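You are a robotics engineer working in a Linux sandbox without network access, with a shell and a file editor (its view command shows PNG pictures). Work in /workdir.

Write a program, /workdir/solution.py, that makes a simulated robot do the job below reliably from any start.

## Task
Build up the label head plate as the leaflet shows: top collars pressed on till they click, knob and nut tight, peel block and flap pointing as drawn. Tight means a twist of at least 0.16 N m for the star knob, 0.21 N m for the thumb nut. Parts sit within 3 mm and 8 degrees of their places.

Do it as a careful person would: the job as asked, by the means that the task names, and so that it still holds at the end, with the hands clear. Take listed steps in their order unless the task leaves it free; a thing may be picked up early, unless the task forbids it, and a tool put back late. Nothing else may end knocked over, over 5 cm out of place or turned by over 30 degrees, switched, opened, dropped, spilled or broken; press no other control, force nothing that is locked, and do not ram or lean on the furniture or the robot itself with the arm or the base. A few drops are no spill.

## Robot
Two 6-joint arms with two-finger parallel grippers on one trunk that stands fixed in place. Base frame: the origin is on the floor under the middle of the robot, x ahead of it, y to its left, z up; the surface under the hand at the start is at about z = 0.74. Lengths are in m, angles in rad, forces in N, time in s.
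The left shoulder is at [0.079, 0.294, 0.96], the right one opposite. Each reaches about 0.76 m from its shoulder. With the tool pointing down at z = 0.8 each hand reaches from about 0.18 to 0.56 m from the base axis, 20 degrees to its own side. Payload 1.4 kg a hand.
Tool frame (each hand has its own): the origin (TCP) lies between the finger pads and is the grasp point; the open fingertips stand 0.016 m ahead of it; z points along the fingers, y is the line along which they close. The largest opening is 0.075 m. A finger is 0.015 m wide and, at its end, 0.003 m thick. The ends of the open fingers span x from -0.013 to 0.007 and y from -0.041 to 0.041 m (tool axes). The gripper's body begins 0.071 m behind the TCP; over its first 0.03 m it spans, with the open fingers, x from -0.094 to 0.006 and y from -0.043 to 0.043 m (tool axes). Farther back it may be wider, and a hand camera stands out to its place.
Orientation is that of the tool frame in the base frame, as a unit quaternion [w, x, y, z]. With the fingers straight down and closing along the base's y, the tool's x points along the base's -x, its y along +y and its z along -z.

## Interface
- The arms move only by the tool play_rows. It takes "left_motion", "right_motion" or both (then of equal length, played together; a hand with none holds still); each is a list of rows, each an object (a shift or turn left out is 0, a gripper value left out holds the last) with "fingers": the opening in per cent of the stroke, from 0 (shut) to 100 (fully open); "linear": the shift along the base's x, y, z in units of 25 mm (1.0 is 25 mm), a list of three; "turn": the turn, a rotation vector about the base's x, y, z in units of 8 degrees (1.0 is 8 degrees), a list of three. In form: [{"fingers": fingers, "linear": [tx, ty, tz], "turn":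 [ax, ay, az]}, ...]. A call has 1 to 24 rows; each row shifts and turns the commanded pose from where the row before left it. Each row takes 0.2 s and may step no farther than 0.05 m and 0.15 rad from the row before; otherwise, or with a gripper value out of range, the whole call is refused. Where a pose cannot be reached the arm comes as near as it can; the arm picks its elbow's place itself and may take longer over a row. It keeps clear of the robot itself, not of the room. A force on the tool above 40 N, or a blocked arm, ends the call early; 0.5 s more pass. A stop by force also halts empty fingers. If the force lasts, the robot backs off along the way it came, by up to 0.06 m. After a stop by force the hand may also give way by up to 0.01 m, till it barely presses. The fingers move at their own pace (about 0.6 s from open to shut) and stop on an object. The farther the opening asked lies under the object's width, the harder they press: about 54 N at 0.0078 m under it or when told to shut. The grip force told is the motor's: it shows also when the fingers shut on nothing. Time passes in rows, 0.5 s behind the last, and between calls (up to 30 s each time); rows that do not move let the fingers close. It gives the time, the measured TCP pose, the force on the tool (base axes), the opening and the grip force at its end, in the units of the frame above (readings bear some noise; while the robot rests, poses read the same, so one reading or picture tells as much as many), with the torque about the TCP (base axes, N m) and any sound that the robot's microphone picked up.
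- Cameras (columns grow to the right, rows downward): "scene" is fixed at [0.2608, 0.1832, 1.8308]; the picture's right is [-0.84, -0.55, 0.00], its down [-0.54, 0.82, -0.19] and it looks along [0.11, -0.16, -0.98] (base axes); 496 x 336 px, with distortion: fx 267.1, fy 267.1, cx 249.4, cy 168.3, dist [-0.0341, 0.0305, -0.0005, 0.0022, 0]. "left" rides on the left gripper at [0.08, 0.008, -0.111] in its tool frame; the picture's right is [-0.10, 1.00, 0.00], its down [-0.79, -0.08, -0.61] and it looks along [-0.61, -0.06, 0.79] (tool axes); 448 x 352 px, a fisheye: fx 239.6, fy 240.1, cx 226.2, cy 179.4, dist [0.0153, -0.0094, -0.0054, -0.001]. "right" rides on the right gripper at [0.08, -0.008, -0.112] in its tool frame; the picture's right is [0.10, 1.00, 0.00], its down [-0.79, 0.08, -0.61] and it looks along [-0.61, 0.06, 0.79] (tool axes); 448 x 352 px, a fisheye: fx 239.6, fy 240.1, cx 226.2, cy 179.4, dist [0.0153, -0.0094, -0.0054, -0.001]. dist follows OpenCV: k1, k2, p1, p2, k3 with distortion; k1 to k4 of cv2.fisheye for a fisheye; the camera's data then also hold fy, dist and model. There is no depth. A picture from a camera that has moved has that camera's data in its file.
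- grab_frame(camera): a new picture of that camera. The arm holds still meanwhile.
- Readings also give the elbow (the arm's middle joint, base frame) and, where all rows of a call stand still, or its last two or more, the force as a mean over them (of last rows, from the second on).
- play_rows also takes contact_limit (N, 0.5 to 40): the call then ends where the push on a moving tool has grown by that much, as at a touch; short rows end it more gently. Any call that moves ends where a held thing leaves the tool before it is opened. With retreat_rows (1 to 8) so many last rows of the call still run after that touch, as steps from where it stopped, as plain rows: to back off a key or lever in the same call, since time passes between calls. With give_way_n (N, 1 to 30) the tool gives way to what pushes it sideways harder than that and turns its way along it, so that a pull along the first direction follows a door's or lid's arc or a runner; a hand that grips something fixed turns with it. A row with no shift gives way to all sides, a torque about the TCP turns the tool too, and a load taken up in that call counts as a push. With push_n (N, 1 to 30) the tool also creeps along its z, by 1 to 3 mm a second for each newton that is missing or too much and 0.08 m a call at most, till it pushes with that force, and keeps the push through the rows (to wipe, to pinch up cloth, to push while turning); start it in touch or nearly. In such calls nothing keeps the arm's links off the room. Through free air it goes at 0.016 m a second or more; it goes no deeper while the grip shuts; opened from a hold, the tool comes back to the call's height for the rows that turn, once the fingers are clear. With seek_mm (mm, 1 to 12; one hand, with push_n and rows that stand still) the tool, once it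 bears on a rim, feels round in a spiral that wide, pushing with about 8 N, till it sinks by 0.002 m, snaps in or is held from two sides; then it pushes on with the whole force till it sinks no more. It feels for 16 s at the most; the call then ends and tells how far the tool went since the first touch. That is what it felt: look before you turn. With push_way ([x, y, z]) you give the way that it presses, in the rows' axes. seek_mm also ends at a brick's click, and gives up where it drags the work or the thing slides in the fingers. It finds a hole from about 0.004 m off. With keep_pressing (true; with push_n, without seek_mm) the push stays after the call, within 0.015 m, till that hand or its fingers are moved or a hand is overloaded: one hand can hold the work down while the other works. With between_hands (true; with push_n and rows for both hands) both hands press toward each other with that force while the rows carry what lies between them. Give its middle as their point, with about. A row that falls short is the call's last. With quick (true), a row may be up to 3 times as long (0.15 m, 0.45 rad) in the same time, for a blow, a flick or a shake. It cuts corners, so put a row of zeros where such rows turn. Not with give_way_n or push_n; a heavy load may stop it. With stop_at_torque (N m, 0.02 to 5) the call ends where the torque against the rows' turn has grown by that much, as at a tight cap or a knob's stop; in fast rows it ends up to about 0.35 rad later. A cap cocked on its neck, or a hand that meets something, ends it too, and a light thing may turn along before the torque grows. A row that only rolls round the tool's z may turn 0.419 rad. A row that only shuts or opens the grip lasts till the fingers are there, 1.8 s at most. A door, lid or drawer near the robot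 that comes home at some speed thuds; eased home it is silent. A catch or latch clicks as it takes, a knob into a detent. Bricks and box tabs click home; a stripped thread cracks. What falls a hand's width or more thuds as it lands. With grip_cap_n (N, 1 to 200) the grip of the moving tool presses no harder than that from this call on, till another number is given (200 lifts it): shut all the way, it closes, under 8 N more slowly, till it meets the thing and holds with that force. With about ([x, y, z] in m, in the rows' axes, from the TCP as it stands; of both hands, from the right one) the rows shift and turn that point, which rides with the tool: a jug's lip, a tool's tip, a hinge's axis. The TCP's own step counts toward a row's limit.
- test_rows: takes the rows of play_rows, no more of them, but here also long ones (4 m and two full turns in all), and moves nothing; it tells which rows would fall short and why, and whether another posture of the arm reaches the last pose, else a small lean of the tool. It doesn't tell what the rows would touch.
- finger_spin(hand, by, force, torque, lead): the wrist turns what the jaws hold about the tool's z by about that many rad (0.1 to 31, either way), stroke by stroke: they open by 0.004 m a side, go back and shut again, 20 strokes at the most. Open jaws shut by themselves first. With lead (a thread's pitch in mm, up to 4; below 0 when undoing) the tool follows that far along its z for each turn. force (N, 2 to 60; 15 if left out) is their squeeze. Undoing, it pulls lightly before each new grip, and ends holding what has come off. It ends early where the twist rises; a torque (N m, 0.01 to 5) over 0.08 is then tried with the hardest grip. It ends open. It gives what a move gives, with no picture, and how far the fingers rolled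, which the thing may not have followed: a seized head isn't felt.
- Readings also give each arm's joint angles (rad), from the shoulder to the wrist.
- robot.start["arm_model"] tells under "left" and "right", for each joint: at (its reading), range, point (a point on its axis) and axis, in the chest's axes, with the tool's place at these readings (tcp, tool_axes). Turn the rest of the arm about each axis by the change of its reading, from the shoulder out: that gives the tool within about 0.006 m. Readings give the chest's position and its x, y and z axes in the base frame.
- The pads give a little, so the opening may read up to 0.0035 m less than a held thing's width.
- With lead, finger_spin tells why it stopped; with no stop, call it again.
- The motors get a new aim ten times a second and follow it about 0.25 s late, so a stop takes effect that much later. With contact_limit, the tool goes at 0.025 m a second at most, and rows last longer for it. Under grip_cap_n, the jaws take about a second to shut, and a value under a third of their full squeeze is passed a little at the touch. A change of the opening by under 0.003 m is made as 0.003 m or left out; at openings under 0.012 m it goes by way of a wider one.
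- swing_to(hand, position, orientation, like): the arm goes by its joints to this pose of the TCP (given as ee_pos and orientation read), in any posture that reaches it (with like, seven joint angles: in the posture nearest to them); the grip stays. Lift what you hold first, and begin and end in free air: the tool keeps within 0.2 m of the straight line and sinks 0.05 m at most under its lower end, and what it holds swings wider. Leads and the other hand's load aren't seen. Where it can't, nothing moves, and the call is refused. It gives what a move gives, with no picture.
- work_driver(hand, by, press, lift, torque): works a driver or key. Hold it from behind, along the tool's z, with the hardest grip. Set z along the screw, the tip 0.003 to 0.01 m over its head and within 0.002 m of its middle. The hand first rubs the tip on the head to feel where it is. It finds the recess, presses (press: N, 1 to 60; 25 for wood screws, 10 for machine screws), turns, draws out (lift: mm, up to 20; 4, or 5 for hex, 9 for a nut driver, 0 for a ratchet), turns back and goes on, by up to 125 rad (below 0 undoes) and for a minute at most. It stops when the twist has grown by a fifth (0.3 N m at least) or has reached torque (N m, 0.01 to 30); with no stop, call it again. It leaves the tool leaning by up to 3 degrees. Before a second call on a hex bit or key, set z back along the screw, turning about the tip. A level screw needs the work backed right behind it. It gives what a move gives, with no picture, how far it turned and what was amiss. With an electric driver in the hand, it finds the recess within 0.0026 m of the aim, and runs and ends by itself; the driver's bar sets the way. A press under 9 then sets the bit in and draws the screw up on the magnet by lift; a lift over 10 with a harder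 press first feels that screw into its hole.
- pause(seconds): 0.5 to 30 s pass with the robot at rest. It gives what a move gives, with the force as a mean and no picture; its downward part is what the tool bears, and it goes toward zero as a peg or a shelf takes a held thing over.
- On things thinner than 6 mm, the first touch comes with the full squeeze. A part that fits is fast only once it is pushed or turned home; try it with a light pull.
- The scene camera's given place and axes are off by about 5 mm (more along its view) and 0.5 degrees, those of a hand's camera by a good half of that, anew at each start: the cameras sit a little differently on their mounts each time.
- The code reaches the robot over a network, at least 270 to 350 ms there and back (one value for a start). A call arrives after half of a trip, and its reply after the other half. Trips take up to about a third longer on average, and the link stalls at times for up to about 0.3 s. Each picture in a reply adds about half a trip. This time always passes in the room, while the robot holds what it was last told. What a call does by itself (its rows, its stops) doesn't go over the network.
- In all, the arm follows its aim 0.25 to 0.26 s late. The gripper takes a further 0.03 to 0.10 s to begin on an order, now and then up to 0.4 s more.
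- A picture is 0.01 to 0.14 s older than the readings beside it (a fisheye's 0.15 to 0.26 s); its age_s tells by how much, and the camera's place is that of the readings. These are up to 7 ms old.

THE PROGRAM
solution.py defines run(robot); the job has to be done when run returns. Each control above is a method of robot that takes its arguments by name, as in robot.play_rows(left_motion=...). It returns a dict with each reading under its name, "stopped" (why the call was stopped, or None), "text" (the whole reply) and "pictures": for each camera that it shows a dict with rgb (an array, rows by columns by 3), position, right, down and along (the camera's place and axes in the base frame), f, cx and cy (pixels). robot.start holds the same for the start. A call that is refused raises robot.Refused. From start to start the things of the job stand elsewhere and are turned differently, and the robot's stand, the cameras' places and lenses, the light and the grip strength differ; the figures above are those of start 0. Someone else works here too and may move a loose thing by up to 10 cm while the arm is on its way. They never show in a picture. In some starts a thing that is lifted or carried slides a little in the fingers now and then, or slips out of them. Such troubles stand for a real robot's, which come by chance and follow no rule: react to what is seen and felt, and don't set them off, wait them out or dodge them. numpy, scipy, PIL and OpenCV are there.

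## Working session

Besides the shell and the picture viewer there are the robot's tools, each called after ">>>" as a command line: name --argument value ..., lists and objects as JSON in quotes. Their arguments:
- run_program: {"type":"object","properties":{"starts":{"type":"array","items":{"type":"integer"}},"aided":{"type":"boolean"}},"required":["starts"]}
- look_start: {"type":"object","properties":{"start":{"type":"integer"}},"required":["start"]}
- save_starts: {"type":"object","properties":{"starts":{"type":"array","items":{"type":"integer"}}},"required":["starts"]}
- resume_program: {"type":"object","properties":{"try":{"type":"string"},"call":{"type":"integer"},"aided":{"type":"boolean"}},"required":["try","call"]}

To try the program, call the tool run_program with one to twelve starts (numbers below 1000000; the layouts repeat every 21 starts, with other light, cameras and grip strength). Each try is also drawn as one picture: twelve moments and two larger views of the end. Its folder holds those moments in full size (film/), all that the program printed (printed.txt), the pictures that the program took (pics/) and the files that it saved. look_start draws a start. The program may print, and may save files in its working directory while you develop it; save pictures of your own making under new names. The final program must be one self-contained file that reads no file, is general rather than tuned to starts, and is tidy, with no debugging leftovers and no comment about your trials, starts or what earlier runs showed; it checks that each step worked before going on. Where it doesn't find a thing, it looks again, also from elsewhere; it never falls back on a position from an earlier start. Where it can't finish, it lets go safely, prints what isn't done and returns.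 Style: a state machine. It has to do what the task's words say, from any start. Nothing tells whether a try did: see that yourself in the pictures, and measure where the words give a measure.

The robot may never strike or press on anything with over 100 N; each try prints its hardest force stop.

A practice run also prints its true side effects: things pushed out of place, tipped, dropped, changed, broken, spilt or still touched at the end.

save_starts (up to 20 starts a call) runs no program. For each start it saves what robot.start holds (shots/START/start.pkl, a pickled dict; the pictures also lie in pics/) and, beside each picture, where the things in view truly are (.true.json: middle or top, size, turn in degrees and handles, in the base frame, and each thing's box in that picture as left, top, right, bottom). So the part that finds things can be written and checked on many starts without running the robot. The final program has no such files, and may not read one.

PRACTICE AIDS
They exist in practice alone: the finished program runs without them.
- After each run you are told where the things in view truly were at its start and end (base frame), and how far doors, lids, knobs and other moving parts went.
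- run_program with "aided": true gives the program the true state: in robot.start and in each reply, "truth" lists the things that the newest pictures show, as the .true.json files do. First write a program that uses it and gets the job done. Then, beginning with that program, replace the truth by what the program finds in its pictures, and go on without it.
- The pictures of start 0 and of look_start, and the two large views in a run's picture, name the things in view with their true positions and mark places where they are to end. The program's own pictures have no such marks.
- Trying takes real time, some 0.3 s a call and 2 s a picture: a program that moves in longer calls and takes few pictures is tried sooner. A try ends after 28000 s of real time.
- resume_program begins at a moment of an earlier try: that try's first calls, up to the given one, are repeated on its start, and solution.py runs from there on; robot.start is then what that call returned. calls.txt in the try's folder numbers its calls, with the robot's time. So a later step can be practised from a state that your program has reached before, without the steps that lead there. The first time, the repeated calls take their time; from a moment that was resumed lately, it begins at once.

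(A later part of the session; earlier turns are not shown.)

```bash
cd /workdir && cat src/90_job.py
```

```text
# ----------------------------------------------------------------------------------------------
# The job as a state machine: each state has a method of its name that returns the next state
# ----------------------------------------------------------------------------------------------

State = enum.Enum("State", "FIND_PLATE CALIBRATE SURVEY ARRANGE CHOOSE SEARCH PICK LIFT CARRY SET_DOWN INSERT SEAT "
                           "PRESS ENGAGE REGRIP TURN TIGHTEN RELEASE VERIFY LOST GIVE_UP FINISH")

VISITS_PER_STEP = {State.FIND_PLATE: 40, State.ARRANGE: 30, State.CHOOSE: 24, State.SEARCH: 10, State.PICK: 20,
                   State.LIFT: 20, State.CARRY: 20, State.SET_DOWN: 10, State.INSERT: 40, State.SEAT: 20,
                   State.PRESS: 8, State.ENGAGE: 8, State.REGRIP: 45, State.TURN: 45, State.TIGHTEN: 30}
SEARCH_TURNS = [-25, 0, 25]
# Attempts with one hold: how far aside they aim (mm), how wide they circle (mm), how hard they push (N).
FEELS = [(0, 1.2, 0), (0, 1.8, 1.5), (1.6, 1.8, 1.5), (1.8, 2.0, 1.5), (2.0, 2.2, 2), (2.5, 2.4, 2), (2.5, 3, 3)]
MOST_PULLS = 10
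SWEEP = [(30, 0.48), (55, 0.5), (45, 0.3), (0, 0.27), (5, 0.48), (-25, 0.48), (-45, 0.33)]
PLATE_VIEWS = [(0.32, 0, 0), (0.27, 55, 0), (0.27, -55, 0), (0.25, 0, 20), (0.26, 0, -10)]


class Job:
    def __init__(self, robot):
        self.robot = robot
        self.bench = Bench(robot)
        self.steps = list(LEAFLET)
        self.visits = collections.Counter()
        self.surveyed = self.plate_trusted = False
        self.pulls = 0
        self.arranged_at = None
        self.last_seen = None
        self.grasp = self.hold = None
        self.shunned = []
        self.thread_height = 0.0

    @property
    def step(self):
        return self.steps[0]

    def run(self, state=State.FIND_PLATE):
        while state is not State.FINISH:
            self.visits[state] += 1
            if state is not State.GIVE_UP and self.visits[state] > VISITS_PER_STEP.get(state, 12):
                state = State.GIVE_UP
            try:
                state = getattr(self, state.name.lower())()
            except self.robot.Refused as refusal:
                print("refused:", refusal)
                state = State.FINISH if state is State.GIVE_UP else State.GIVE_UP
        self.finish()

    def sweep(self):
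        """Pictures of the table from place to place, with the points that they aim at."""
        for arm in self.bench.arms:
            for angle, radius in SWEEP:
                point = arm.base + radius * direction(arm.inward * angle * DEG) + UP * TABLE
                view = self.bench.look_at(arm, point)
                if view:
                    yield view, point

    def find_plate(self):
        bench, plate = self.bench, self.bench.plate
        arms = sorted(bench.arms, key=lambda arm: arm.radius(plate.pose.p)) if plate.found else []
        views = itertools.chain((bench.look_at(arm, plate.pose.p) for arm in ([self.hold.arm] if self.hold else arms)),
                                (view for view, _ in self.sweep()))
        if not any(view and view.seen[plate] for view in views):
            return State.FIND_PLATE if self.visits[State.FIND_PLATE] < 2 else State.GIVE_UP
        if self.hold:
            self.plate_trusted = True
            return State.CARRY
        return State.ARRANGE if self.surveyed else State.CALIBRATE

    def calibrate(self):
        """Looks at the plate from many sides, which tells how each arm's readings are off."""
        bench = self.bench
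        for arm in sorted(bench.arms, key=lambda arm: arm.parked):
            views = [bench.look_at(arm, bench.plate.pose.p, distance, roll * DEG, tilt * DEG)
                     for distance, roll, tilt in PLATE_VIEWS]
            for view in views:
                if view and view.seen[bench.plate]:
                    bench.map.add(view)
        return State.CHOOSE if self.surveyed else State.SURVEY

    def survey(self):
        for view, point in self.sweep():
            self.bench.take_stock(view, point, 0.2)
        self.surveyed = True
        return State.ARRANGE

    def arrange(self):
        """Slides the plate to where the hands reach all of its posts."""
        pull = self.pulls < MOST_PULLS and best_pull(self.bench, self.steps, self.pulls >= MOST_PULLS - 2)
        if pull:
            self.pulls += 1
            drag_plate(self.bench, *pull)
            return State.FIND_PLATE
        moved, self.pulls, self.arranged_at = self.pulls, 0, self.bench.plate.pose
        return State.CALIBRATE if moved else State.CHOOSE

    def choose(self):
        """Picks the part and the grasp for the next step; failing that, one for moving the part nearer."""
        bench, parts = self.bench, self.bench.loose(self.step.shape)
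        if np.abs(bench.plate.pose.apply(PLATE.corners) - self.arranged_at.apply(PLATE.corners)).max() > 25 * MM:
            return State.ARRANGE
        options = [(200 + cost, grasp) for part in parts for cost, grasp in grasps(bench, part, part.pose)[:1]]
        options += [best_grasp(bench, part, part.pose, self.step, self.shunned) for part in parts if part.pose.lean < TIPPED]
        options = [(cost + 300 * (bench.stands(grasp.part) and not bench.on_plate(grasp.origin.p)), grasp)
                   for cost, grasp in options if grasp]
        self.grasp = min(options, key=lambda option: option[0], default=(0, None))[1]
        return State.PICK if self.grasp else State.SEARCH

    def search(self):
        """Looks for the next step's part where it was last seen, then all over the table. A single picture
        does not tell which way up a part lies, so at first it only counts where that makes no difference."""
        bench, shape, searches = self.bench, self.step.shape, self.visits[State.SEARCH]
        turn = SEARCH_TURNS[searches % len(SEARCH_TURNS)]
        for part in bench.loose(shape):
            part.found = bool(grasps(bench, part, part.pose))
        known = len(bench.loose(shape))
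        if self.last_seen is not None and bench.recover(self.step, self.last_seen, turn):
            return State.CHOOSE
        leads = []
        for view, point in self.sweep():
            leads += bench.strays([view], shape, point, 0.2)[:1]
            if leads and leads[-1][0] > CLEAR_RATING:
                bench.recover(self.step, leads.pop()[1].p, turn)
            if len(bench.loose(shape)) <= known and (shape.reversible or searches > 1):
                bench.take_stock(view, point, 0.2)
            if len(bench.loose(shape)) > known:
                return State.CHOOSE
        if not any(bench.recover(self.step, pose.p, turn) for _, pose in sorted(leads, key=lambda lead: -lead[0])[:5]):
            bench.blanks.clear()
        return State.CHOOSE

    def pick(self):
        bench, grasp, arm, expected = self.bench, self.grasp, self.grasp.arm, self.grasp.origin
        self.last_seen = expected.apply(grasp.grip.point)
        bench.use(arm)
        arm.travel(grasp.tool.raised(APPROACH), grasp.opening)
        if bench.stands(grasp.part):
            bench.take_stock(bench.observe(arm), self.last_seen, 0.13)
            found = [part for part in bench.loose(self.step.shape) if np.linalg.norm(part.pose.p - expected.p) < 12 * MM
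                     and (not part.shape.oblong or abs(wrap(part.pose.yaw - expected.yaw)) < 15 * DEG)]
            if not found:
                bench.blanks.append(expected.apply(self.step.shape.middle))
                return State.CHOOSE
            grasp.part = found[0]
        else:
            bench.observe(arm, grasp.part)
        hold = Hold(bench, grasp, self.step)
        if self.approach() and hold.close():
            self.hold, bench.blanks = hold, []
            return State.SEAT if hold.adopt_post() else State.LIFT
        self.shunned.append(grasp.heading)
        bench.blanks.append(grasp.part.pose.apply(grasp.part.shape.middle))
        grasp.part.found = False
        arm.set_gap(grasp.opening)
        arm.slide(arm.pose.raised(APPROACH), 0.015)
        return State.SEARCH

    def approach(self):
        """Lowers the open fingers round the part; tells whether it was where it should be."""
        grasp, arm, misses = self.grasp, self.grasp.arm, 0
        for above in (22 * MM, 0.0):
            arm.slide(grasp.tool.raised(above), 0.012)
            misses += self.bench.observe(arm, grasp.part).seen[grasp.part] is False
        if misses == 2 and self.bench.stands(grasp.part) and len(self.shunned) < 2:
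            return False
        if np.linalg.norm(arm.pose.p - grasp.tool.p) > 2 * MM:
            arm.slide(grasp.tool)
        return True

    def lift(self):
        hold = self.hold
        hold.arm.slide(hold.arm.pose.raised(APPROACH), 0.015)
        if not hold.firm:
            return State.LOST
        self.bench.observe(hold.arm, hold.part)
        return State.SET_DOWN if hold.tipped else State.CARRY

    def carry(self):
        hold, arm, step = self.hold, self.hold.arm, self.step
        cost, yaw = best_placing(self.bench, arm, hold.part, hold.part.variable.value, step)
        if yaw is None:
            return State.SET_DOWN
        hold.yaw = yaw
        if step.twist:
            hold.yaw += min(hold.free_turn(1), 50 * DEG)
        arm.travel(hold.tool(hover_height(step)))
        if not hold.firm:
            return State.LOST
        trusted, self.plate_trusted = self.plate_trusted, False
        return State.INSERT if hold.look() or trusted else State.FIND_PLATE

    def set_down(self):
        """Leaves the part on the table, upright or nearer to it, where it can be taken in a better way."""
        hold, arm, part = self.hold, self.hold.arm, self.hold.part
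        pose = resting_pose(self.bench, arm, part, self.step, arm.gap, hold.tipped) or self.grasp.origin
        arm.travel(hold.tool_for(pose).raised(APPROACH))
        if not hold.firm:
            return State.LOST
        self.bench.observe(arm, part)
        arm.slide(hold.tool_for(pose).raised(-3 * MM), 0.008, heed=0.0)
        if not hold.firm:
            return State.LOST
        hold.open()
        part.put(Pose.level([*part.pose.p[:2], pose.p[2]], part.pose.yaw), spread(3, 0.4, 0.1, 3))
        part.found, self.hold, self.last_seen = not hold.tipped, None, pose.p
        back = withdrawn(arm.target)
        arm.follow(line(arm.target, back, 0.006) + [back] + line(back, back.raised(APPROACH), 0.015))
        return State.CHOOSE if part.found else State.SEARCH

    def insert(self):
        """Threads the part onto each post that it meets; each new attempt feels about on another side."""
        hold, step = self.hold, self.step
        if hold.attempts == len(FEELS):
            return State.SET_DOWN
        offset, radius, push = FEELS[hold.attempts]
        aside = direction(2.4 * self.visits[State.INSERT]) * offset * MM
        hold.attempts += 1
        for ceiling, top in zip([math.inf, *step.entries], step.entries):
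            if hold.height < top - ENTERED:
                continue
            if ceiling > top + 15 * MM:
                hold.hover(top, aside)
            if not hold.firm:
                return State.LOST
            hold.wriggle(top + 3 * MM, top - 8 * MM, radius * MM, 5.0 if step.clicks else push, aside)
            if hold.height > top - ENTERED and step.rest < top - ENTERED:
                hold.touches(top - 0.5 * MM)
                return State.INSERT if hold.firm else State.LOST
        return State.SEAT

    def seat(self):
        """Slides the part down its post."""
        hold, step = self.hold, self.step
        if hold.height > step.rest + 3 * MM:
            hold.arm.slide(hold.tool(step.rest - 4 * MM), 0.004, heed=0.0)
        for push in (4.0, 9.0):
            if hold.height > step.rest + 2.5 * MM:
                hold.wriggle(step.rest, step.rest - 4 * MM, 1.5 * MM, push)
                hold.look()
        if not hold.firm:
            return State.LOST
        if hold.height > step.rest + 4 * MM:
            hold.arm.slide(hold.tool(hover_height(step)), 0.008)
            return State.INSERT if hold.look() else State.FIND_PLATE
        return State.ENGAGE if step.twist else State.PRESS if step.clicks else State.RELEASE

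    def press(self):
        """Presses a collar on. One that neither clicks nor holds is pressed again, then taken in another way."""
        hold = self.hold
        pressed = hold.press()
        if hold.clicked:
            return State.RELEASE
        if not hold.firm:
            return State.LOST
        if pressed and self.visits[State.PRESS] % 2:
            hold.look()
            return State.PRESS
        if pressed and hold.resists_pull():
            return State.RELEASE
        hold.arm.slide(hold.tool(hover_height(self.step)), 0.008)
        self.shunned.append(self.grasp.heading)
        return State.SET_DOWN

    def engage(self):
        """Starts the thread, and tries it with a light pull before the fingers let go."""
        hold, step = self.hold, self.step
        height = hold.height if hold.height < step.rest - 3 * MM else step.rest
        went = hold.screw(height - 4 * MM, hold.free_turn(-1))
        if hold.resists_pull():
            self.thread_height = max(step.seat, height - went / math.tau * THREAD_PITCH)
            return State.REGRIP
        if not hold.firm:
            return State.LOST
        hold.arm.slide(hold.tool(hover_height(step)), 0.008)
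        return State.CARRY

    def regrip(self):
        """Lets go, stands the hand upright, turns it back, and takes the threaded part again."""
        bench, hold, arm, height = self.bench, self.hold, self.hold.arm, self.thread_height
        hold.open()
        axis = bench.plate.pose @ self.step.on_plate(height, hold.yaw)
        point = axis.apply(hold.grip.point)
        hold.part.put(grip_at(point, arm.azimuth(point)).inverse() @ axis, np.zeros(6), arm)
        first, last = swing_of(arm, arm.target), hold.free_turn(1)
        way = line(arm.target, hold.tool(height, first))
        way += eased(lambda share: hold.tool(height, first + (last - first) * share))
        if arm.follow(way + way[-1:] * 3, heed=0.3):
            hold.yaw += last
        else:
            arm.travel(hold.tool(height + APPROACH))
            arm.slide(hold.tool(height), 0.008)
        bench.observe(arm, bench.plate)
        if np.linalg.norm(hold.tool(height).p - arm.pose.p) > 2.5 * MM:
            arm.slide(hold.tool(height), heed=0.3)
        arm.set_gap(0.0)
        return State.TURN if hold.firm else State.LOST

    def turn(self):
        hold = self.hold
        room = hold.free_turn(-1)
        went = hold.screw(self.thread_height, room)
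        self.thread_height = max(self.step.seat, self.thread_height - went / math.tau * THREAD_PITCH)
        return State.TIGHTEN if went < room - 10 * DEG or abs(hold.arm.moment[2]) > SEATED_TWIST else State.REGRIP

    def tighten(self):
        """Ends the turning once the part is near its seat and takes well over the twist that is asked.
        Such a twist higher up may be friction in the wrist, or else the part is lower than reckoned."""
        twist = self.hold.tighten()
        if twist > self.step.twist + 0.15:
            if self.thread_height < self.step.seat + 2.5 * MM:
                return State.RELEASE
            self.thread_height -= 0.5 * MM
        return State.TURN if twist < SEATED_TWIST and self.hold.free_turn(-1) > 45 * DEG else State.REGRIP

    def release(self):
        hold, step = self.hold, self.step
        hold.open()
        hold.part.put(step.on_plate(step.seat, hold.yaw), np.zeros(6), self.bench.plate)
        self.hold = None
        hold.arm.slide(hold.arm.pose.raised(hover_height(step) - step.seat + 15 * MM), 0.015)
        return State.VERIFY

    def verify(self):
        """Looks whether the part sits at its place, if need be from several sides."""
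        bench, step, arm, part = self.bench, self.step, self.grasp.arm, self.grasp.part
        place = bench.plate.pose.apply(step.place + UP * step.seat)
        views = itertools.chain([bench.observe(arm, bench.plate)], (bench.look_at(arm, place, 0.22, roll * DEG, 15 * DEG)
                                                      for roll in (45, -45, 0)))
        if any(view and bench.sits(view, part, step) for view in views):
            self.steps.pop(0)
            self.visits.clear()
            self.shunned, self.last_seen = [], None
            return State.CHOOSE if self.steps else State.FINISH
        part.found, part.parent, self.last_seen = False, None, place
        return State.SEARCH

    def lost(self):
        """The part has left the fingers."""
        arm, part, width = self.hold.arm, self.hold.part, self.hold.width
        self.last_seen = arm.pose.p
        part.found, part.parent, self.hold = False, None, None
        arm.travel(arm.pose.raised(max(0.0, TRAVEL_HEIGHT - arm.pose.p[2])), width + RELEASE_ROOM)
        return State.SEARCH

    def give_up(self):
        """Leaves a held part on its thread, or else on the table."""
        hold = self.hold
        if hold and hold.firm and not (hold.height < self.step.entries[0] - MM and self.visits[State.SEAT]):
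            self.set_down()
        elif hold:
            hold.open()
        return State.FINISH

    def finish(self):
        for arm in self.bench.arms:
            arm.park()
        if self.steps:
            print("not done:", ", ".join(step.shape.name for step in self.steps))


def run(robot):
    Job(robot).run()
```

```bash
cd /workdir && cat src/50_arm.py src/60_bench.py
```

```text
# ----------------------------------------------------------------------------------------------
# Arms: true poses in, rows out
# ----------------------------------------------------------------------------------------------

STROKE = 0.075
ROW_SHIFT, ROW_TURN = 0.025, 8 * DEG
CALL_ROWS, SETTLING_ROWS = 24, 5
TRUNK_FRONT = 0.17
TRAVEL_HEIGHT = TABLE + 0.13
JOINT_STIFFNESS = np.array([80.0, 80.0, 80.0, 10.0, 10.0, 10.0])
JOINT_OFFSET = np.array([0.6, 0.8, 0.8, 3.0, 3.0, 3.0]) * DEG
JOINT_PLAY = np.array([0.13, 0.1, 0.12, 0.22, 0.16, 0.16]) * DEG


def eased(course, step=0.028):
    """Poses along course(0..1), one for each row, that start and end gently."""
    samples = [course(share) for share in np.linspace(0, 1, 9)]
    twists = np.array([a.twist_to(b) for a, b in zip(samples, samples[1:])])
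    rows = 8 * max(np.linalg.norm(twists[:, :3], axis=1).max() / step,
                   np.linalg.norm(twists[:, 3:], axis=1).max() / 0.085)
    shares = np.linspace(0, 1, math.ceil(rows + min(1.0, 5 * rows) + 1e-6) + 1)[1:]
    return [course(share) for share in shares ** 2 * (3 - 2 * shares)]


def line(start, goal, step=0.028):
    twist = start.twist_to(goal)
    return eased(lambda share: start.nudged(twist * share), step)


def trunk_room(reading):
    return reading.apply(np.r_[PALM.corners, HAND_CAMERA.corners])[:, 0].min() - TRUNK_FRONT


class Arm:
    def __init__(self, robot, side, belief):
        self.robot, self.side, self.belief = robot, side, belief
        start = robot.start
        chest = Pose(np.array(start["chest axes"]).T, start["chest position"])
        self.chain = Chain(start["arm_model"][side], chest)
        self.stand = belief.new(Pose.level(np.zeros(3)), spread(14, 6, 0.3, 0))
        self.offsets = belief.new(np.zeros(6), JOINT_OFFSET)
        self.play = belief.new(np.zeros(6), JOINT_PLAY)
        self.joints = self.chain.zero
        self.inward = -np.sign(self.chain.base[1])
        self.calibrated = self.parked = self.dropped = False
        self.clicks = 0
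        self._read(start)
        self.aim = self.reading
        self.nominal_mount = self.reading.inverse() @ camera_pose(start["pictures"][side])
        self.mount = belief.new(self.nominal_mount, spread(3, 3, 0.3, 0.3))
        self.inputs = {self.stand, self.offsets, self.play}
        self.camera_inputs = self.inputs | {self.mount}

    def _read(self, reply):
        w, x, y, z = reply[self.side + "_orientation"]
        self._take_reading(Pose(Rotation.from_quat([x, y, z, w]).as_matrix(), reply[self.side + "_ee_pos"]))
        self.gap, self.squeeze = reply[self.side + "_finger_gap"], reply[self.side + "_grasp_force"]
        self.moment = np.array(reply[self.side + "_moment"])
        self.clicks += "snap" in (reply.get("heard") or "")

    def _take_reading(self, reading):
        joints, _ = self.chain.solve(reading)
        kept = np.exp(-np.maximum(np.abs(joints - self.joints) / DEG - 0.15, 0.0) / 3)
        self.play.value = self.play.value * kept
        self.belief.fade(self.play, kept, JOINT_PLAY)
        self.reading, self.joints = reading, joints

    @property
    def pose(self):
        """Where the tool truly is."""
        return self.pose_at(self.joints)

    @property
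    def camera(self):
        return self.pose @ self.mount.value

    @property
    def base(self):
        return self.stand.value.apply(self.chain.base) * [1, 1, 0]

    def azimuth(self, point):
        return bearing(point - self.base)

    def radius(self, points):
        return np.linalg.norm((points - self.base)[..., :2], axis=-1)

    def pose_at(self, joints):
        return self.stand.value @ self.chain.forward(joints + self.offsets.value + self.play.value)

    def joints_for(self, pose):
        return self.chain.solve(self.stand.value.inverse() @ pose)[0] - self.offsets.value - self.play.value

    def spare(self, pose):
        """How much farther the arm could stretch at this pose; below 0 if it cannot take it."""
        joints, stretch = self.chain.solve(self.stand.value.inverse() @ pose)
        joints -= self.offsets.value
        if stretch < 0 or self.chain.room(joints) < 3 * DEG:
            return -1.0
        reading = self.chain.forward(joints)
        return min(stretch, self.chain.solve(reading)[1]) if trunk_room(reading) > 0 else -1.0

    def reading_for(self, pose):
        return self.chain.forward(self.chain.limited(self.joints_for(pose)))

    def reaches(self, pose):
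        return self.spare(pose) > 10 * MM

    def straining(self, pose, force):
        """The pose to aim at so that the soft joints, held at `pose`, push with this force."""
        joints = self.joints_for(pose)
        tool, points, axes = self.chain.frames(joints + self.offsets.value)
        torques = (np.cross(tool.p - points, force) * axes).sum(axis=1)
        return self.pose_at(joints + torques / JOINT_STIFFNESS)

    def look(self):
        """A picture taken after the arm has come to rest."""
        for _ in range(4):
            before = self.reading
            picture = self.robot.grab_frame(camera=self.side)["pictures"][self.side]
            self._take_reading(camera_pose(picture) @ self.nominal_mount.inverse())
            if np.linalg.norm(self.reading.p - before.p) < 0.45 * MM:
                break
        return View(self, picture)

    def play_rows(self, twists, gap, options):
        """Plays one call and keeps track of the aim; tells whether nothing stopped it and no row fell short."""
        rows = [{"linear": (twist[:3] / ROW_SHIFT).tolist(), "turn": (twist[3:] / ROW_TURN).tolist()}
                for twist in twists]
        if gap is not None:
            rows[0]["fingers"] = float(np.clip(100 * gap / STROKE, 0, 100))
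        reply = self.robot.play_rows(**{self.side + "_motion": rows}, **options)
        self._read(reply)
        short = re.search(r"out of reach.*?row (\d+).*?short by ([\d.]+) m", reply["text"])
        if short:
            *twists, last = twists[:int(short[1])]
            twists.append(last * max(0.0, 1 - float(short[2]) / (np.linalg.norm(last[:3]) + 1e-9)))
        for twist in twists:
            self.aim = self.aim.nudged(twist)
        if reply["stopped"]:
            self.aim = self.reading
        self.dropped = "left the tool" in (reply["stopped"] or "")
        return not reply["stopped"] and "out of reach" not in reply["text"]

    def follow(self, poses, gap=None, heed=0.6, **options):
        """One row to each of the true poses. The next move makes up for the share `heed` of the miss."""
        aims = [self.aim] + [self.reading_for(pose) for pose in poses]
        twists = []
        for twist in (a.twist_to(b) for a, b in zip(aims, aims[1:])):
            count = 1 + int(max(np.linalg.norm(twist[:3]) / 0.048, np.linalg.norm(twist[3:]) / 0.145))
            twists += [twist / count] * count
        done = all(self.play_rows(twists[first:first + CALL_ROWS], gap, options)
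                   for first in range(0, len(twists), CALL_ROWS))
        if done:
            self.aim = aims[-1].nudged(aims[-1].twist_to(self.reading) * heed)
        return done

    @property
    def target(self):
        """The true pose from which the next rows start."""
        return self.pose_at(self.chain.solve(self.aim)[0])

    def arc(self, start, goal):
        """A way by the joints that never sinks under the straight one."""
        first, last = self.joints_for(start), self.joints_for(goal)

        def course(share):
            pose = self.pose_at(first + (last - first) * share)
            return pose.raised(max(0.0, start.p[2] + (goal.p[2] - start.p[2]) * share - pose.p[2]))

        return eased(course)

    def slide(self, goal, step=0.028, gap=None, **options):
        return self.follow(line(self.target, goal, step) + [goal] * SETTLING_ROWS, gap, **options)

    def travel(self, goal, gap=None):
        """Straight up, across, and down to the goal; after a stop once more, by way of a place farther out."""
        self.parked = False
        for detour in (0.0, 0.04):
            start = self.target
            lifted, above = (pose.raised(max(0.0, TRAVEL_HEIGHT - pose.p[2])) for pose in (start, goal))
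            lifted = lifted.shifted([detour, 0, 0])
            way = line(start, lifted) + self.arc(lifted, above) + line(above, goal)
            if self.follow(way + [goal] * SETTLING_ROWS, gap) or self.dropped:
                break

    def park(self):
        if not self.parked:
            heading = -self.inward * 65 * DEG
            self.travel(Pose.tool(self.base + 0.28 * direction(heading) + UP * (TABLE + 0.21), heading))
            self.parked = True

    def relax(self):
        """Stops pushing: aims at where the tool is."""
        if np.linalg.norm(self.target.twist_to(self.pose) / [1, 1, 1, 6, 6, 6]) > 6 * MM:
            self.follow(line(self.target, self.pose, 0.02), heed=0.0)

    def set_gap(self, gap):
        return self.follow([self.target] * 2, gap, heed=0.0)


# ----------------------------------------------------------------------------------------------
# The bench: where everything is
# ----------------------------------------------------------------------------------------------

SWEET_RAY = np.array([0.0, -0.305, 0.952])
STRAY_RATING, CLEAR_RATING = 0.55, 0.85
PLATE_SLACK, NUDGE = spread(8, 0, 0, 3), spread(3, 0.5, 0, 6)
SLIPS = [np.array([4 * MM, 0.3 * MM, 5 * MM, 0, 0, 0]), np.array([4 * MM, 0.3 * MM, 5 * MM, 0, 10 * DEG, 4 * DEG])]


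class TableMap:
    """Where bare table has been seen."""

    PITCH, CORNER, CELLS = 5 * MM, np.array([0.05, -0.85]), (160, 340)

    def __init__(self):
        self.bare = np.zeros(self.CELLS, bool)
        cells = np.moveaxis(np.indices(self.CELLS), 0, -1).reshape(-1, 2)
        self.points = at_height(self.CORNER + cells * self.PITCH, TABLE)

    def add(self, view):
        near = np.flatnonzero(np.linalg.norm((self.points - view.camera.p)[:, :2], axis=1) < 0.33)
        points = view.camera.local(self.points[near])
        self.bare.flat[near] |= view.shows(points, margin=4 * MM) & is_table(view.sample(view.project(points)))

    @property
    def near_edge(self):
        return self.CORNER[0] + self.PITCH * np.argmax(self.bare.sum(axis=1) > 50)

    def under(self, plate):
        return (np.abs(plate.local(self.points)[:, :2]) < PLATE.corners.max(axis=0)[:2]).all(axis=1).reshape(self.CELLS)

    def clearances(self, plate):
        """Each cell's signed distance from the table's edge and from what stands there, but for the plate."""
        self.bare |= self.under(plate)
        taken = cv2.morphologyEx(np.uint8(~self.bare), cv2.MORPH_OPEN, np.ones((5, 5), np.uint8))
        outside, inside = (cv2.distanceTransform(cells, cv2.DIST_L2, 5) for cells in (1 - taken, taken))
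        return (outside - inside) * self.PITCH

    def read(self, grid, points):
        cells = np.clip(np.round((points[..., :2] - self.CORNER) / self.PITCH), 0, np.subtract(self.CELLS, 1))
        return grid[cells[..., 0].astype(int), cells[..., 1].astype(int)]


class Bench:
    def __init__(self, robot):
        self.belief = Belief()
        self.arms = [Arm(robot, side, self.belief) for side in ("right", "left")]
        self.plate = Thing(PLATE, self.belief)
        self.parts = [Thing(step.shape, self.belief) for step in LEAFLET]
        self.map = TableMap()
        self.blanks = []

    def loose(self, shape=None):
        return [part for part in self.parts if part.found and not part.parent and shape in (None, part.shape)]

    @staticmethod
    def stands(part):
        """Whether a loose part is upright on the table, a tray or the plate."""
        return part.pose.lean < TIPPED and np.abs(part.pose.p[2] - [TABLE, TRAY_FLOOR, PLATE_TOP]).min() < 2 * MM

    def blanks_near(self, point):
        """How often the fingers have sought a part near this point in vain."""
        return sum(np.linalg.norm((point - blank)[:2]) < 35 * MM for blank in self.blanks)

    def within_bounds(self, point):
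        return point[0] > self.map.near_edge + 15 * MM and min(arm.radius(point) for arm in self.arms) < 0.7

    def others(self, thing):
        """The things that may hide this one or be in the way near it."""
        return [other for other in (self.plate, *self.parts) if other.found and other is not thing
                and (PLATE in (thing.shape, other.shape) or np.linalg.norm(other.pose.p - thing.pose.p) < 0.16)]

    def use(self, arm):
        """Gives the arm the room to itself."""
        for other in self.arms:
            if other is not arm:
                other.park()

    def viewpoint(self, arm, point, distance, roll, tilt):
        """A pose from which the camera sees the point well above the fingers, or as nearly so as it can."""
        heading, ray = arm.azimuth(point), arm.mount.value.R @ SWEET_RAY
        for short in np.arange(0.0, 0.3, 0.03):
            aim = point + direction(heading) * short * np.sign(0.42 - arm.radius(point))
            for lean in (tilt, *np.array([0, 10, -10, 20, 30]) * DEG):
                tool = Pose.tool(np.zeros(3), heading + roll, lean)
                tool = tool.shifted(aim - tool.apply(arm.mount.value.p + ray * distance))
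                tool = tool.raised(max(0.0, TRAVEL_HEIGHT - tool.p[2]))
                if arm.reaches(tool):
                    return tool
        return None

    def look_at(self, arm, point, distance=0.3, roll=0.0, tilt=0.0):
        """Takes a picture of the point, if there is a viewpoint, and learns from the plate in it."""
        pose = self.viewpoint(arm, point, distance, roll, tilt)
        if pose is None:
            return None
        self.use(arm)
        arm.travel(pose, None if any(part.parent is arm for part in self.parts) else STROKE)
        return self.observe(arm, self.plate)

    def observe(self, arm, *things):
        """Takes a picture and follows the given things in it. The plate is only sought if it is among them."""
        view = arm.look()
        view.seen = {self.plate: self.follow_plate(view, self.plate in things)}
        view.seen.update({thing: self.follow_part(view, thing) for thing in things if thing is not self.plate})
        return view

    def follow_plate(self, view, seek):
        """Whether the plate was seen; None if too little of it should show to tell."""
        plate, arm, others = self.plate, view.arm, self.others(self.plate)
        if plate.found and arm.calibrated:
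            fit = fit_thing(view, plate, others)
            if fit.expected < 35:
                return None
            if fit.good and fit.surprise < 4.5:
                fit.fuse_into(plate)
                return True
            if not seek:
                return False
            fit = fit_thing(view, plate, others, PLATE_SLACK)
            if fit.good and fit.count > 55:
                plate.loosen(PLATE_SLACK)
                fit.fuse_into(plate)
                return True
        fit = sight_plate(view, [], plate.pose.yaw if plate.found else None)
        if not fit:
            return False
        if arm.calibrated or not plate.found:
            seen = view.camera @ fit.pose
            plate.put(Pose.level([*seen.p[:2], PLATE_TOP], seen.yaw), spread(50, 0.5, 0.1, 20))
        fit.fuse_into(plate)
        arm.calibrated = True
        return True

    def follow_part(self, view, part):
        """Whether the part was seen where it is believed to be; None if too little of it should show."""
        others, held = self.others(part), isinstance(part.parent, Arm)
        fit, slack = fit_thing(view, part, others), np.zeros(6)
        if fit.share < 0.25 or fit.count < 12:
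            return None
        for wider in SLIPS if held else [NUDGE]:
            if fit.quality < 0.8 or fit.surprise > 4:
                moved = fit_thing(view, part, others, wider)
                margin = -0.05 if fit.surprise > 4 else 0.25 if held and not slack.any() else 0.15
                if moved.plausible and moved.quality > fit.quality + margin:
                    fit, slack = moved, wider
        if fit.plausible:
            part.loosen(slack)
            fit.fuse_into(part)
        return fit.plausible

    def sits(self, view, part, step):
        """Whether the picture shows the part at the place of the step, all the way down."""
        seated, others = part.variable.value, self.others(part)
        turns = np.arange(0, part.shape.period, 12 * DEG) if step.any_yaw and part.shape.period else [0.0]

        def fit_turned(turn):
            part.put(seated @ Pose.level(np.zeros(3), turn), spread(0.3, 4, 0, 4 * bool(part.shape.period)), self.plate)
            return fit_thing(view, part, others)

        fit = fit_turned(max(turns, key=lambda turn: fit_turned(turn).quality))
        shown = fit.plausible and fit.share > 0.4
        if shown:
            fit.fuse_into(part)
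        miss = seated.twist_to(part.variable.value)
        part.put(Pose.level(seated.p, part.variable.value.yaw), np.zeros(6), self.plate)
        return shown and abs(miss[2]) < 3 * MM and (step.any_yaw or abs(miss[5]) < 8 * DEG)

    def on_plate(self, points):
        return PLATE.prisms[0].distance(self.plate.pose.local(points) * [1, 1, 0] - UP * MM) < 0

    def floor_at(self, view, shape, pose):
        """The height of what a part at this place lies on."""
        if self.on_plate(pose.apply(shape.middle)):
            return PLATE_TOP
        around = view.camera.local(at_height(pose.apply(1.4 * shape.surface[::3] - 0.4 * shape.middle), TRAY_FLOOR))
        return TABLE if is_table(view.sample(view.project(around))).mean() > 0.4 else TRAY_FLOOR

    def take_stock(self, view, centre, radius):
        """Learns which loose parts stand around the centre, and forgets those that are gone."""
        self.map.add(view)
        camera = view.camera
        fits = [fit for fit in sight_parts(view, self.floor_at, centre, radius)
                for middle in [(camera @ fit.pose).apply(fit.shape.middle)]
                if self.within_bounds(middle) and not self.blanks_near(middle)
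                and not any(overlap(fit.shape, camera @ fit.pose, part.shape, part.pose)
                            for part in self.parts if part.found and (part.parent or not self.stands(part)))]
        for part in self.loose():
            if any(overlap(fit.shape, camera @ fit.pose, part.shape, part.pose) for fit in fits):
                part.found = False
            elif np.linalg.norm((part.pose.p - centre)[:2]) < radius:
                fit = fit_thing(view, part, self.others(part), spread(2, 1, 0, 3))
                part.found = fit.share < 0.7 or fit.plausible
        for fit in fits:
            seen = camera @ fit.pose
            spare = [part for part in self.parts if part.shape is fit.shape and not part.found]
            if spare:
                floor = self.floor_at(view, fit.shape, seen)
                spare[0].put(Pose.level([*seen.p[:2], floor], seen.yaw),
                             spread(10, 0.4, 0.1, 10 if fit.shape.period else 0))
                if view.joints is view.arm.joints:
                    fit.fuse_into(spare[0])
                else:
                    spare[0].constrain(spare[0].pose, spread(3, 1, 1, 3))

    def strays(self, views, shape, centre, radius, hints=()):
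        """Ratings and poses, the best first, of what may be a part of this shape that is not accounted for."""
        known = [thing for thing in (self.plate, *self.parts) if thing.found]

        def unclaimed(pose):
            core = pose.apply(shape.middle + 0.5 * (shape.surface[::3] - shape.middle))
            inside = [solid.distance(thing.pose.local(core)) < 0 for thing in known for solid in thing.shape.solids]
            return np.any(inside, axis=0).mean() < 0.3

        def mistakable(middle):
            return any(np.linalg.norm((part.pose.apply(part.shape.middle) - middle)[:2]) < 12 * MM
                       for part in known if part.shape is shape or part in self.loose())

        guesses = [(0, pose) for pose in hints]
        for first, view in enumerate(views[:2]):
            guesses += [(first, pose) for pose in suspects(view, self.floor_at, shape, centre, radius) if unclaimed(pose)]
        strays = []
        for first, guess in guesses:
            near = [thing for thing in known if thing is self.plate or np.linalg.norm(thing.pose.p - guess.p) < 0.1]
            rating, pose = fit_across(views[first:] + views[:first], shape, guess, near)
            middle, lift = pose.apply(shape.middle), shape.underside(pose) - self.floor_at(views[0], shape, pose)
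            rating -= np.interp(lift / MM, [-10, -5, -2, 3, 8, 55, 60], [0.5, 0.25, 0, 0, 0.15, 0.15, 1])
            rating -= 0.15 * self.blanks_near(middle) + 0.25 * mistakable(middle)
            if rating > STRAY_RATING and unclaimed(pose) and self.within_bounds(middle):
                strays.append((rating, pose))
        return sorted(strays, key=lambda item: -item[0])

    def look_around(self, point, distance, turn, tilt):
        """Pictures of the point from three sides."""
        arm = min(self.arms, key=lambda arm: arm.radius(point))
        return [view for roll in (0, 62, -62) if (view := self.look_at(arm, point, distance, (roll + turn) * DEG, tilt))]

    def recover(self, step, point, turn):
        """Looks for the step's part around the point: from above for its place, then aslant for its attitude."""
        shape, point = step.shape, at_height(point[None], TABLE)[0]
        part = next((part for part in self.parts if part.shape is shape and not part.found), None)
        views = self.look_around(point, 0.22, turn, 0.0) if part else []
        on_post = [self.plate.pose @ step.on_plate(height, yaw) for yaw in step.yaws[step.yaws <= shape.period]
                   for height in np.arange(step.seat, step.entries[0], 7 * MM)]
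        strays = views and self.strays(views, shape, point, 0.13, on_post)
        if not strays:
            return False
        spot = strays[0][1].apply(shape.middle)
        closer = self.look_around(spot, 0.25, turn, 30 * DEG)
        strays = self.strays(closer + views, shape, spot, 0.03, [pose for _, pose in strays[:4]])
        if not strays:
            return False
        pose = strays[0][1]
        if shape.reversible and pose.lean > math.pi / 2:
            pose = pose @ Pose(rotation([math.pi, 0, 0]), UP * shape.height)
        floor = self.floor_at(views[0], shape, pose)
        if pose.lean < TIPPED and pose.p[2] < floor + 4 * MM:
            part.put(Pose.level([*pose.p[:2], floor], pose.yaw), spread(3, 0.4, 0.1, 3))
        else:
            part.put(pose if pose.lean > TIPPED else Pose.level(pose.p, pose.yaw), spread(2, 2, 3, 3))
        return True

    def room(self):
        """Each map cell's distance from the table's edge and from all that stands there, but for the plate."""
        room = self.map.clearances(self.plate.pose)
        for part in self.loose():
            away = np.linalg.norm((self.map.points - part.pose.apply(part.shape.middle))[:, :2], axis=1)
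            room = np.minimum(room, away.reshape(room.shape) - part.shape.half_diagonal)
        return room

    def ground(self, point):
        """Points on the table, the plate and the trays around the point, but not where the fingers go."""
        away = np.linalg.norm((self.map.points - point)[:, :2], axis=1)
        near = (away > 55 * MM) & (away < 0.19)
        points, bare = self.map.points[near], self.map.clearances(self.plate.pose).ravel()[near] > 0
        return np.c_[points[:, :2], np.where(self.on_plate(points), PLATE_TOP, np.where(bare, TABLE, TRAY_RIM))]

    def obstacles(self, point, without=None):
        """Points on the things that rise above this point nearby."""
        things = [thing for thing in (self.plate, *self.parts)
                  if thing.found and thing is not without and not isinstance(thing.parent, Arm)]
        points = np.vstack([thing.pose.apply(thing.shape.surface) for thing in things])
        return points[(np.linalg.norm((points - point)[:, :2], axis=1) < 0.17) & (points[:, 2] > point[2] + 2 * MM)]
```

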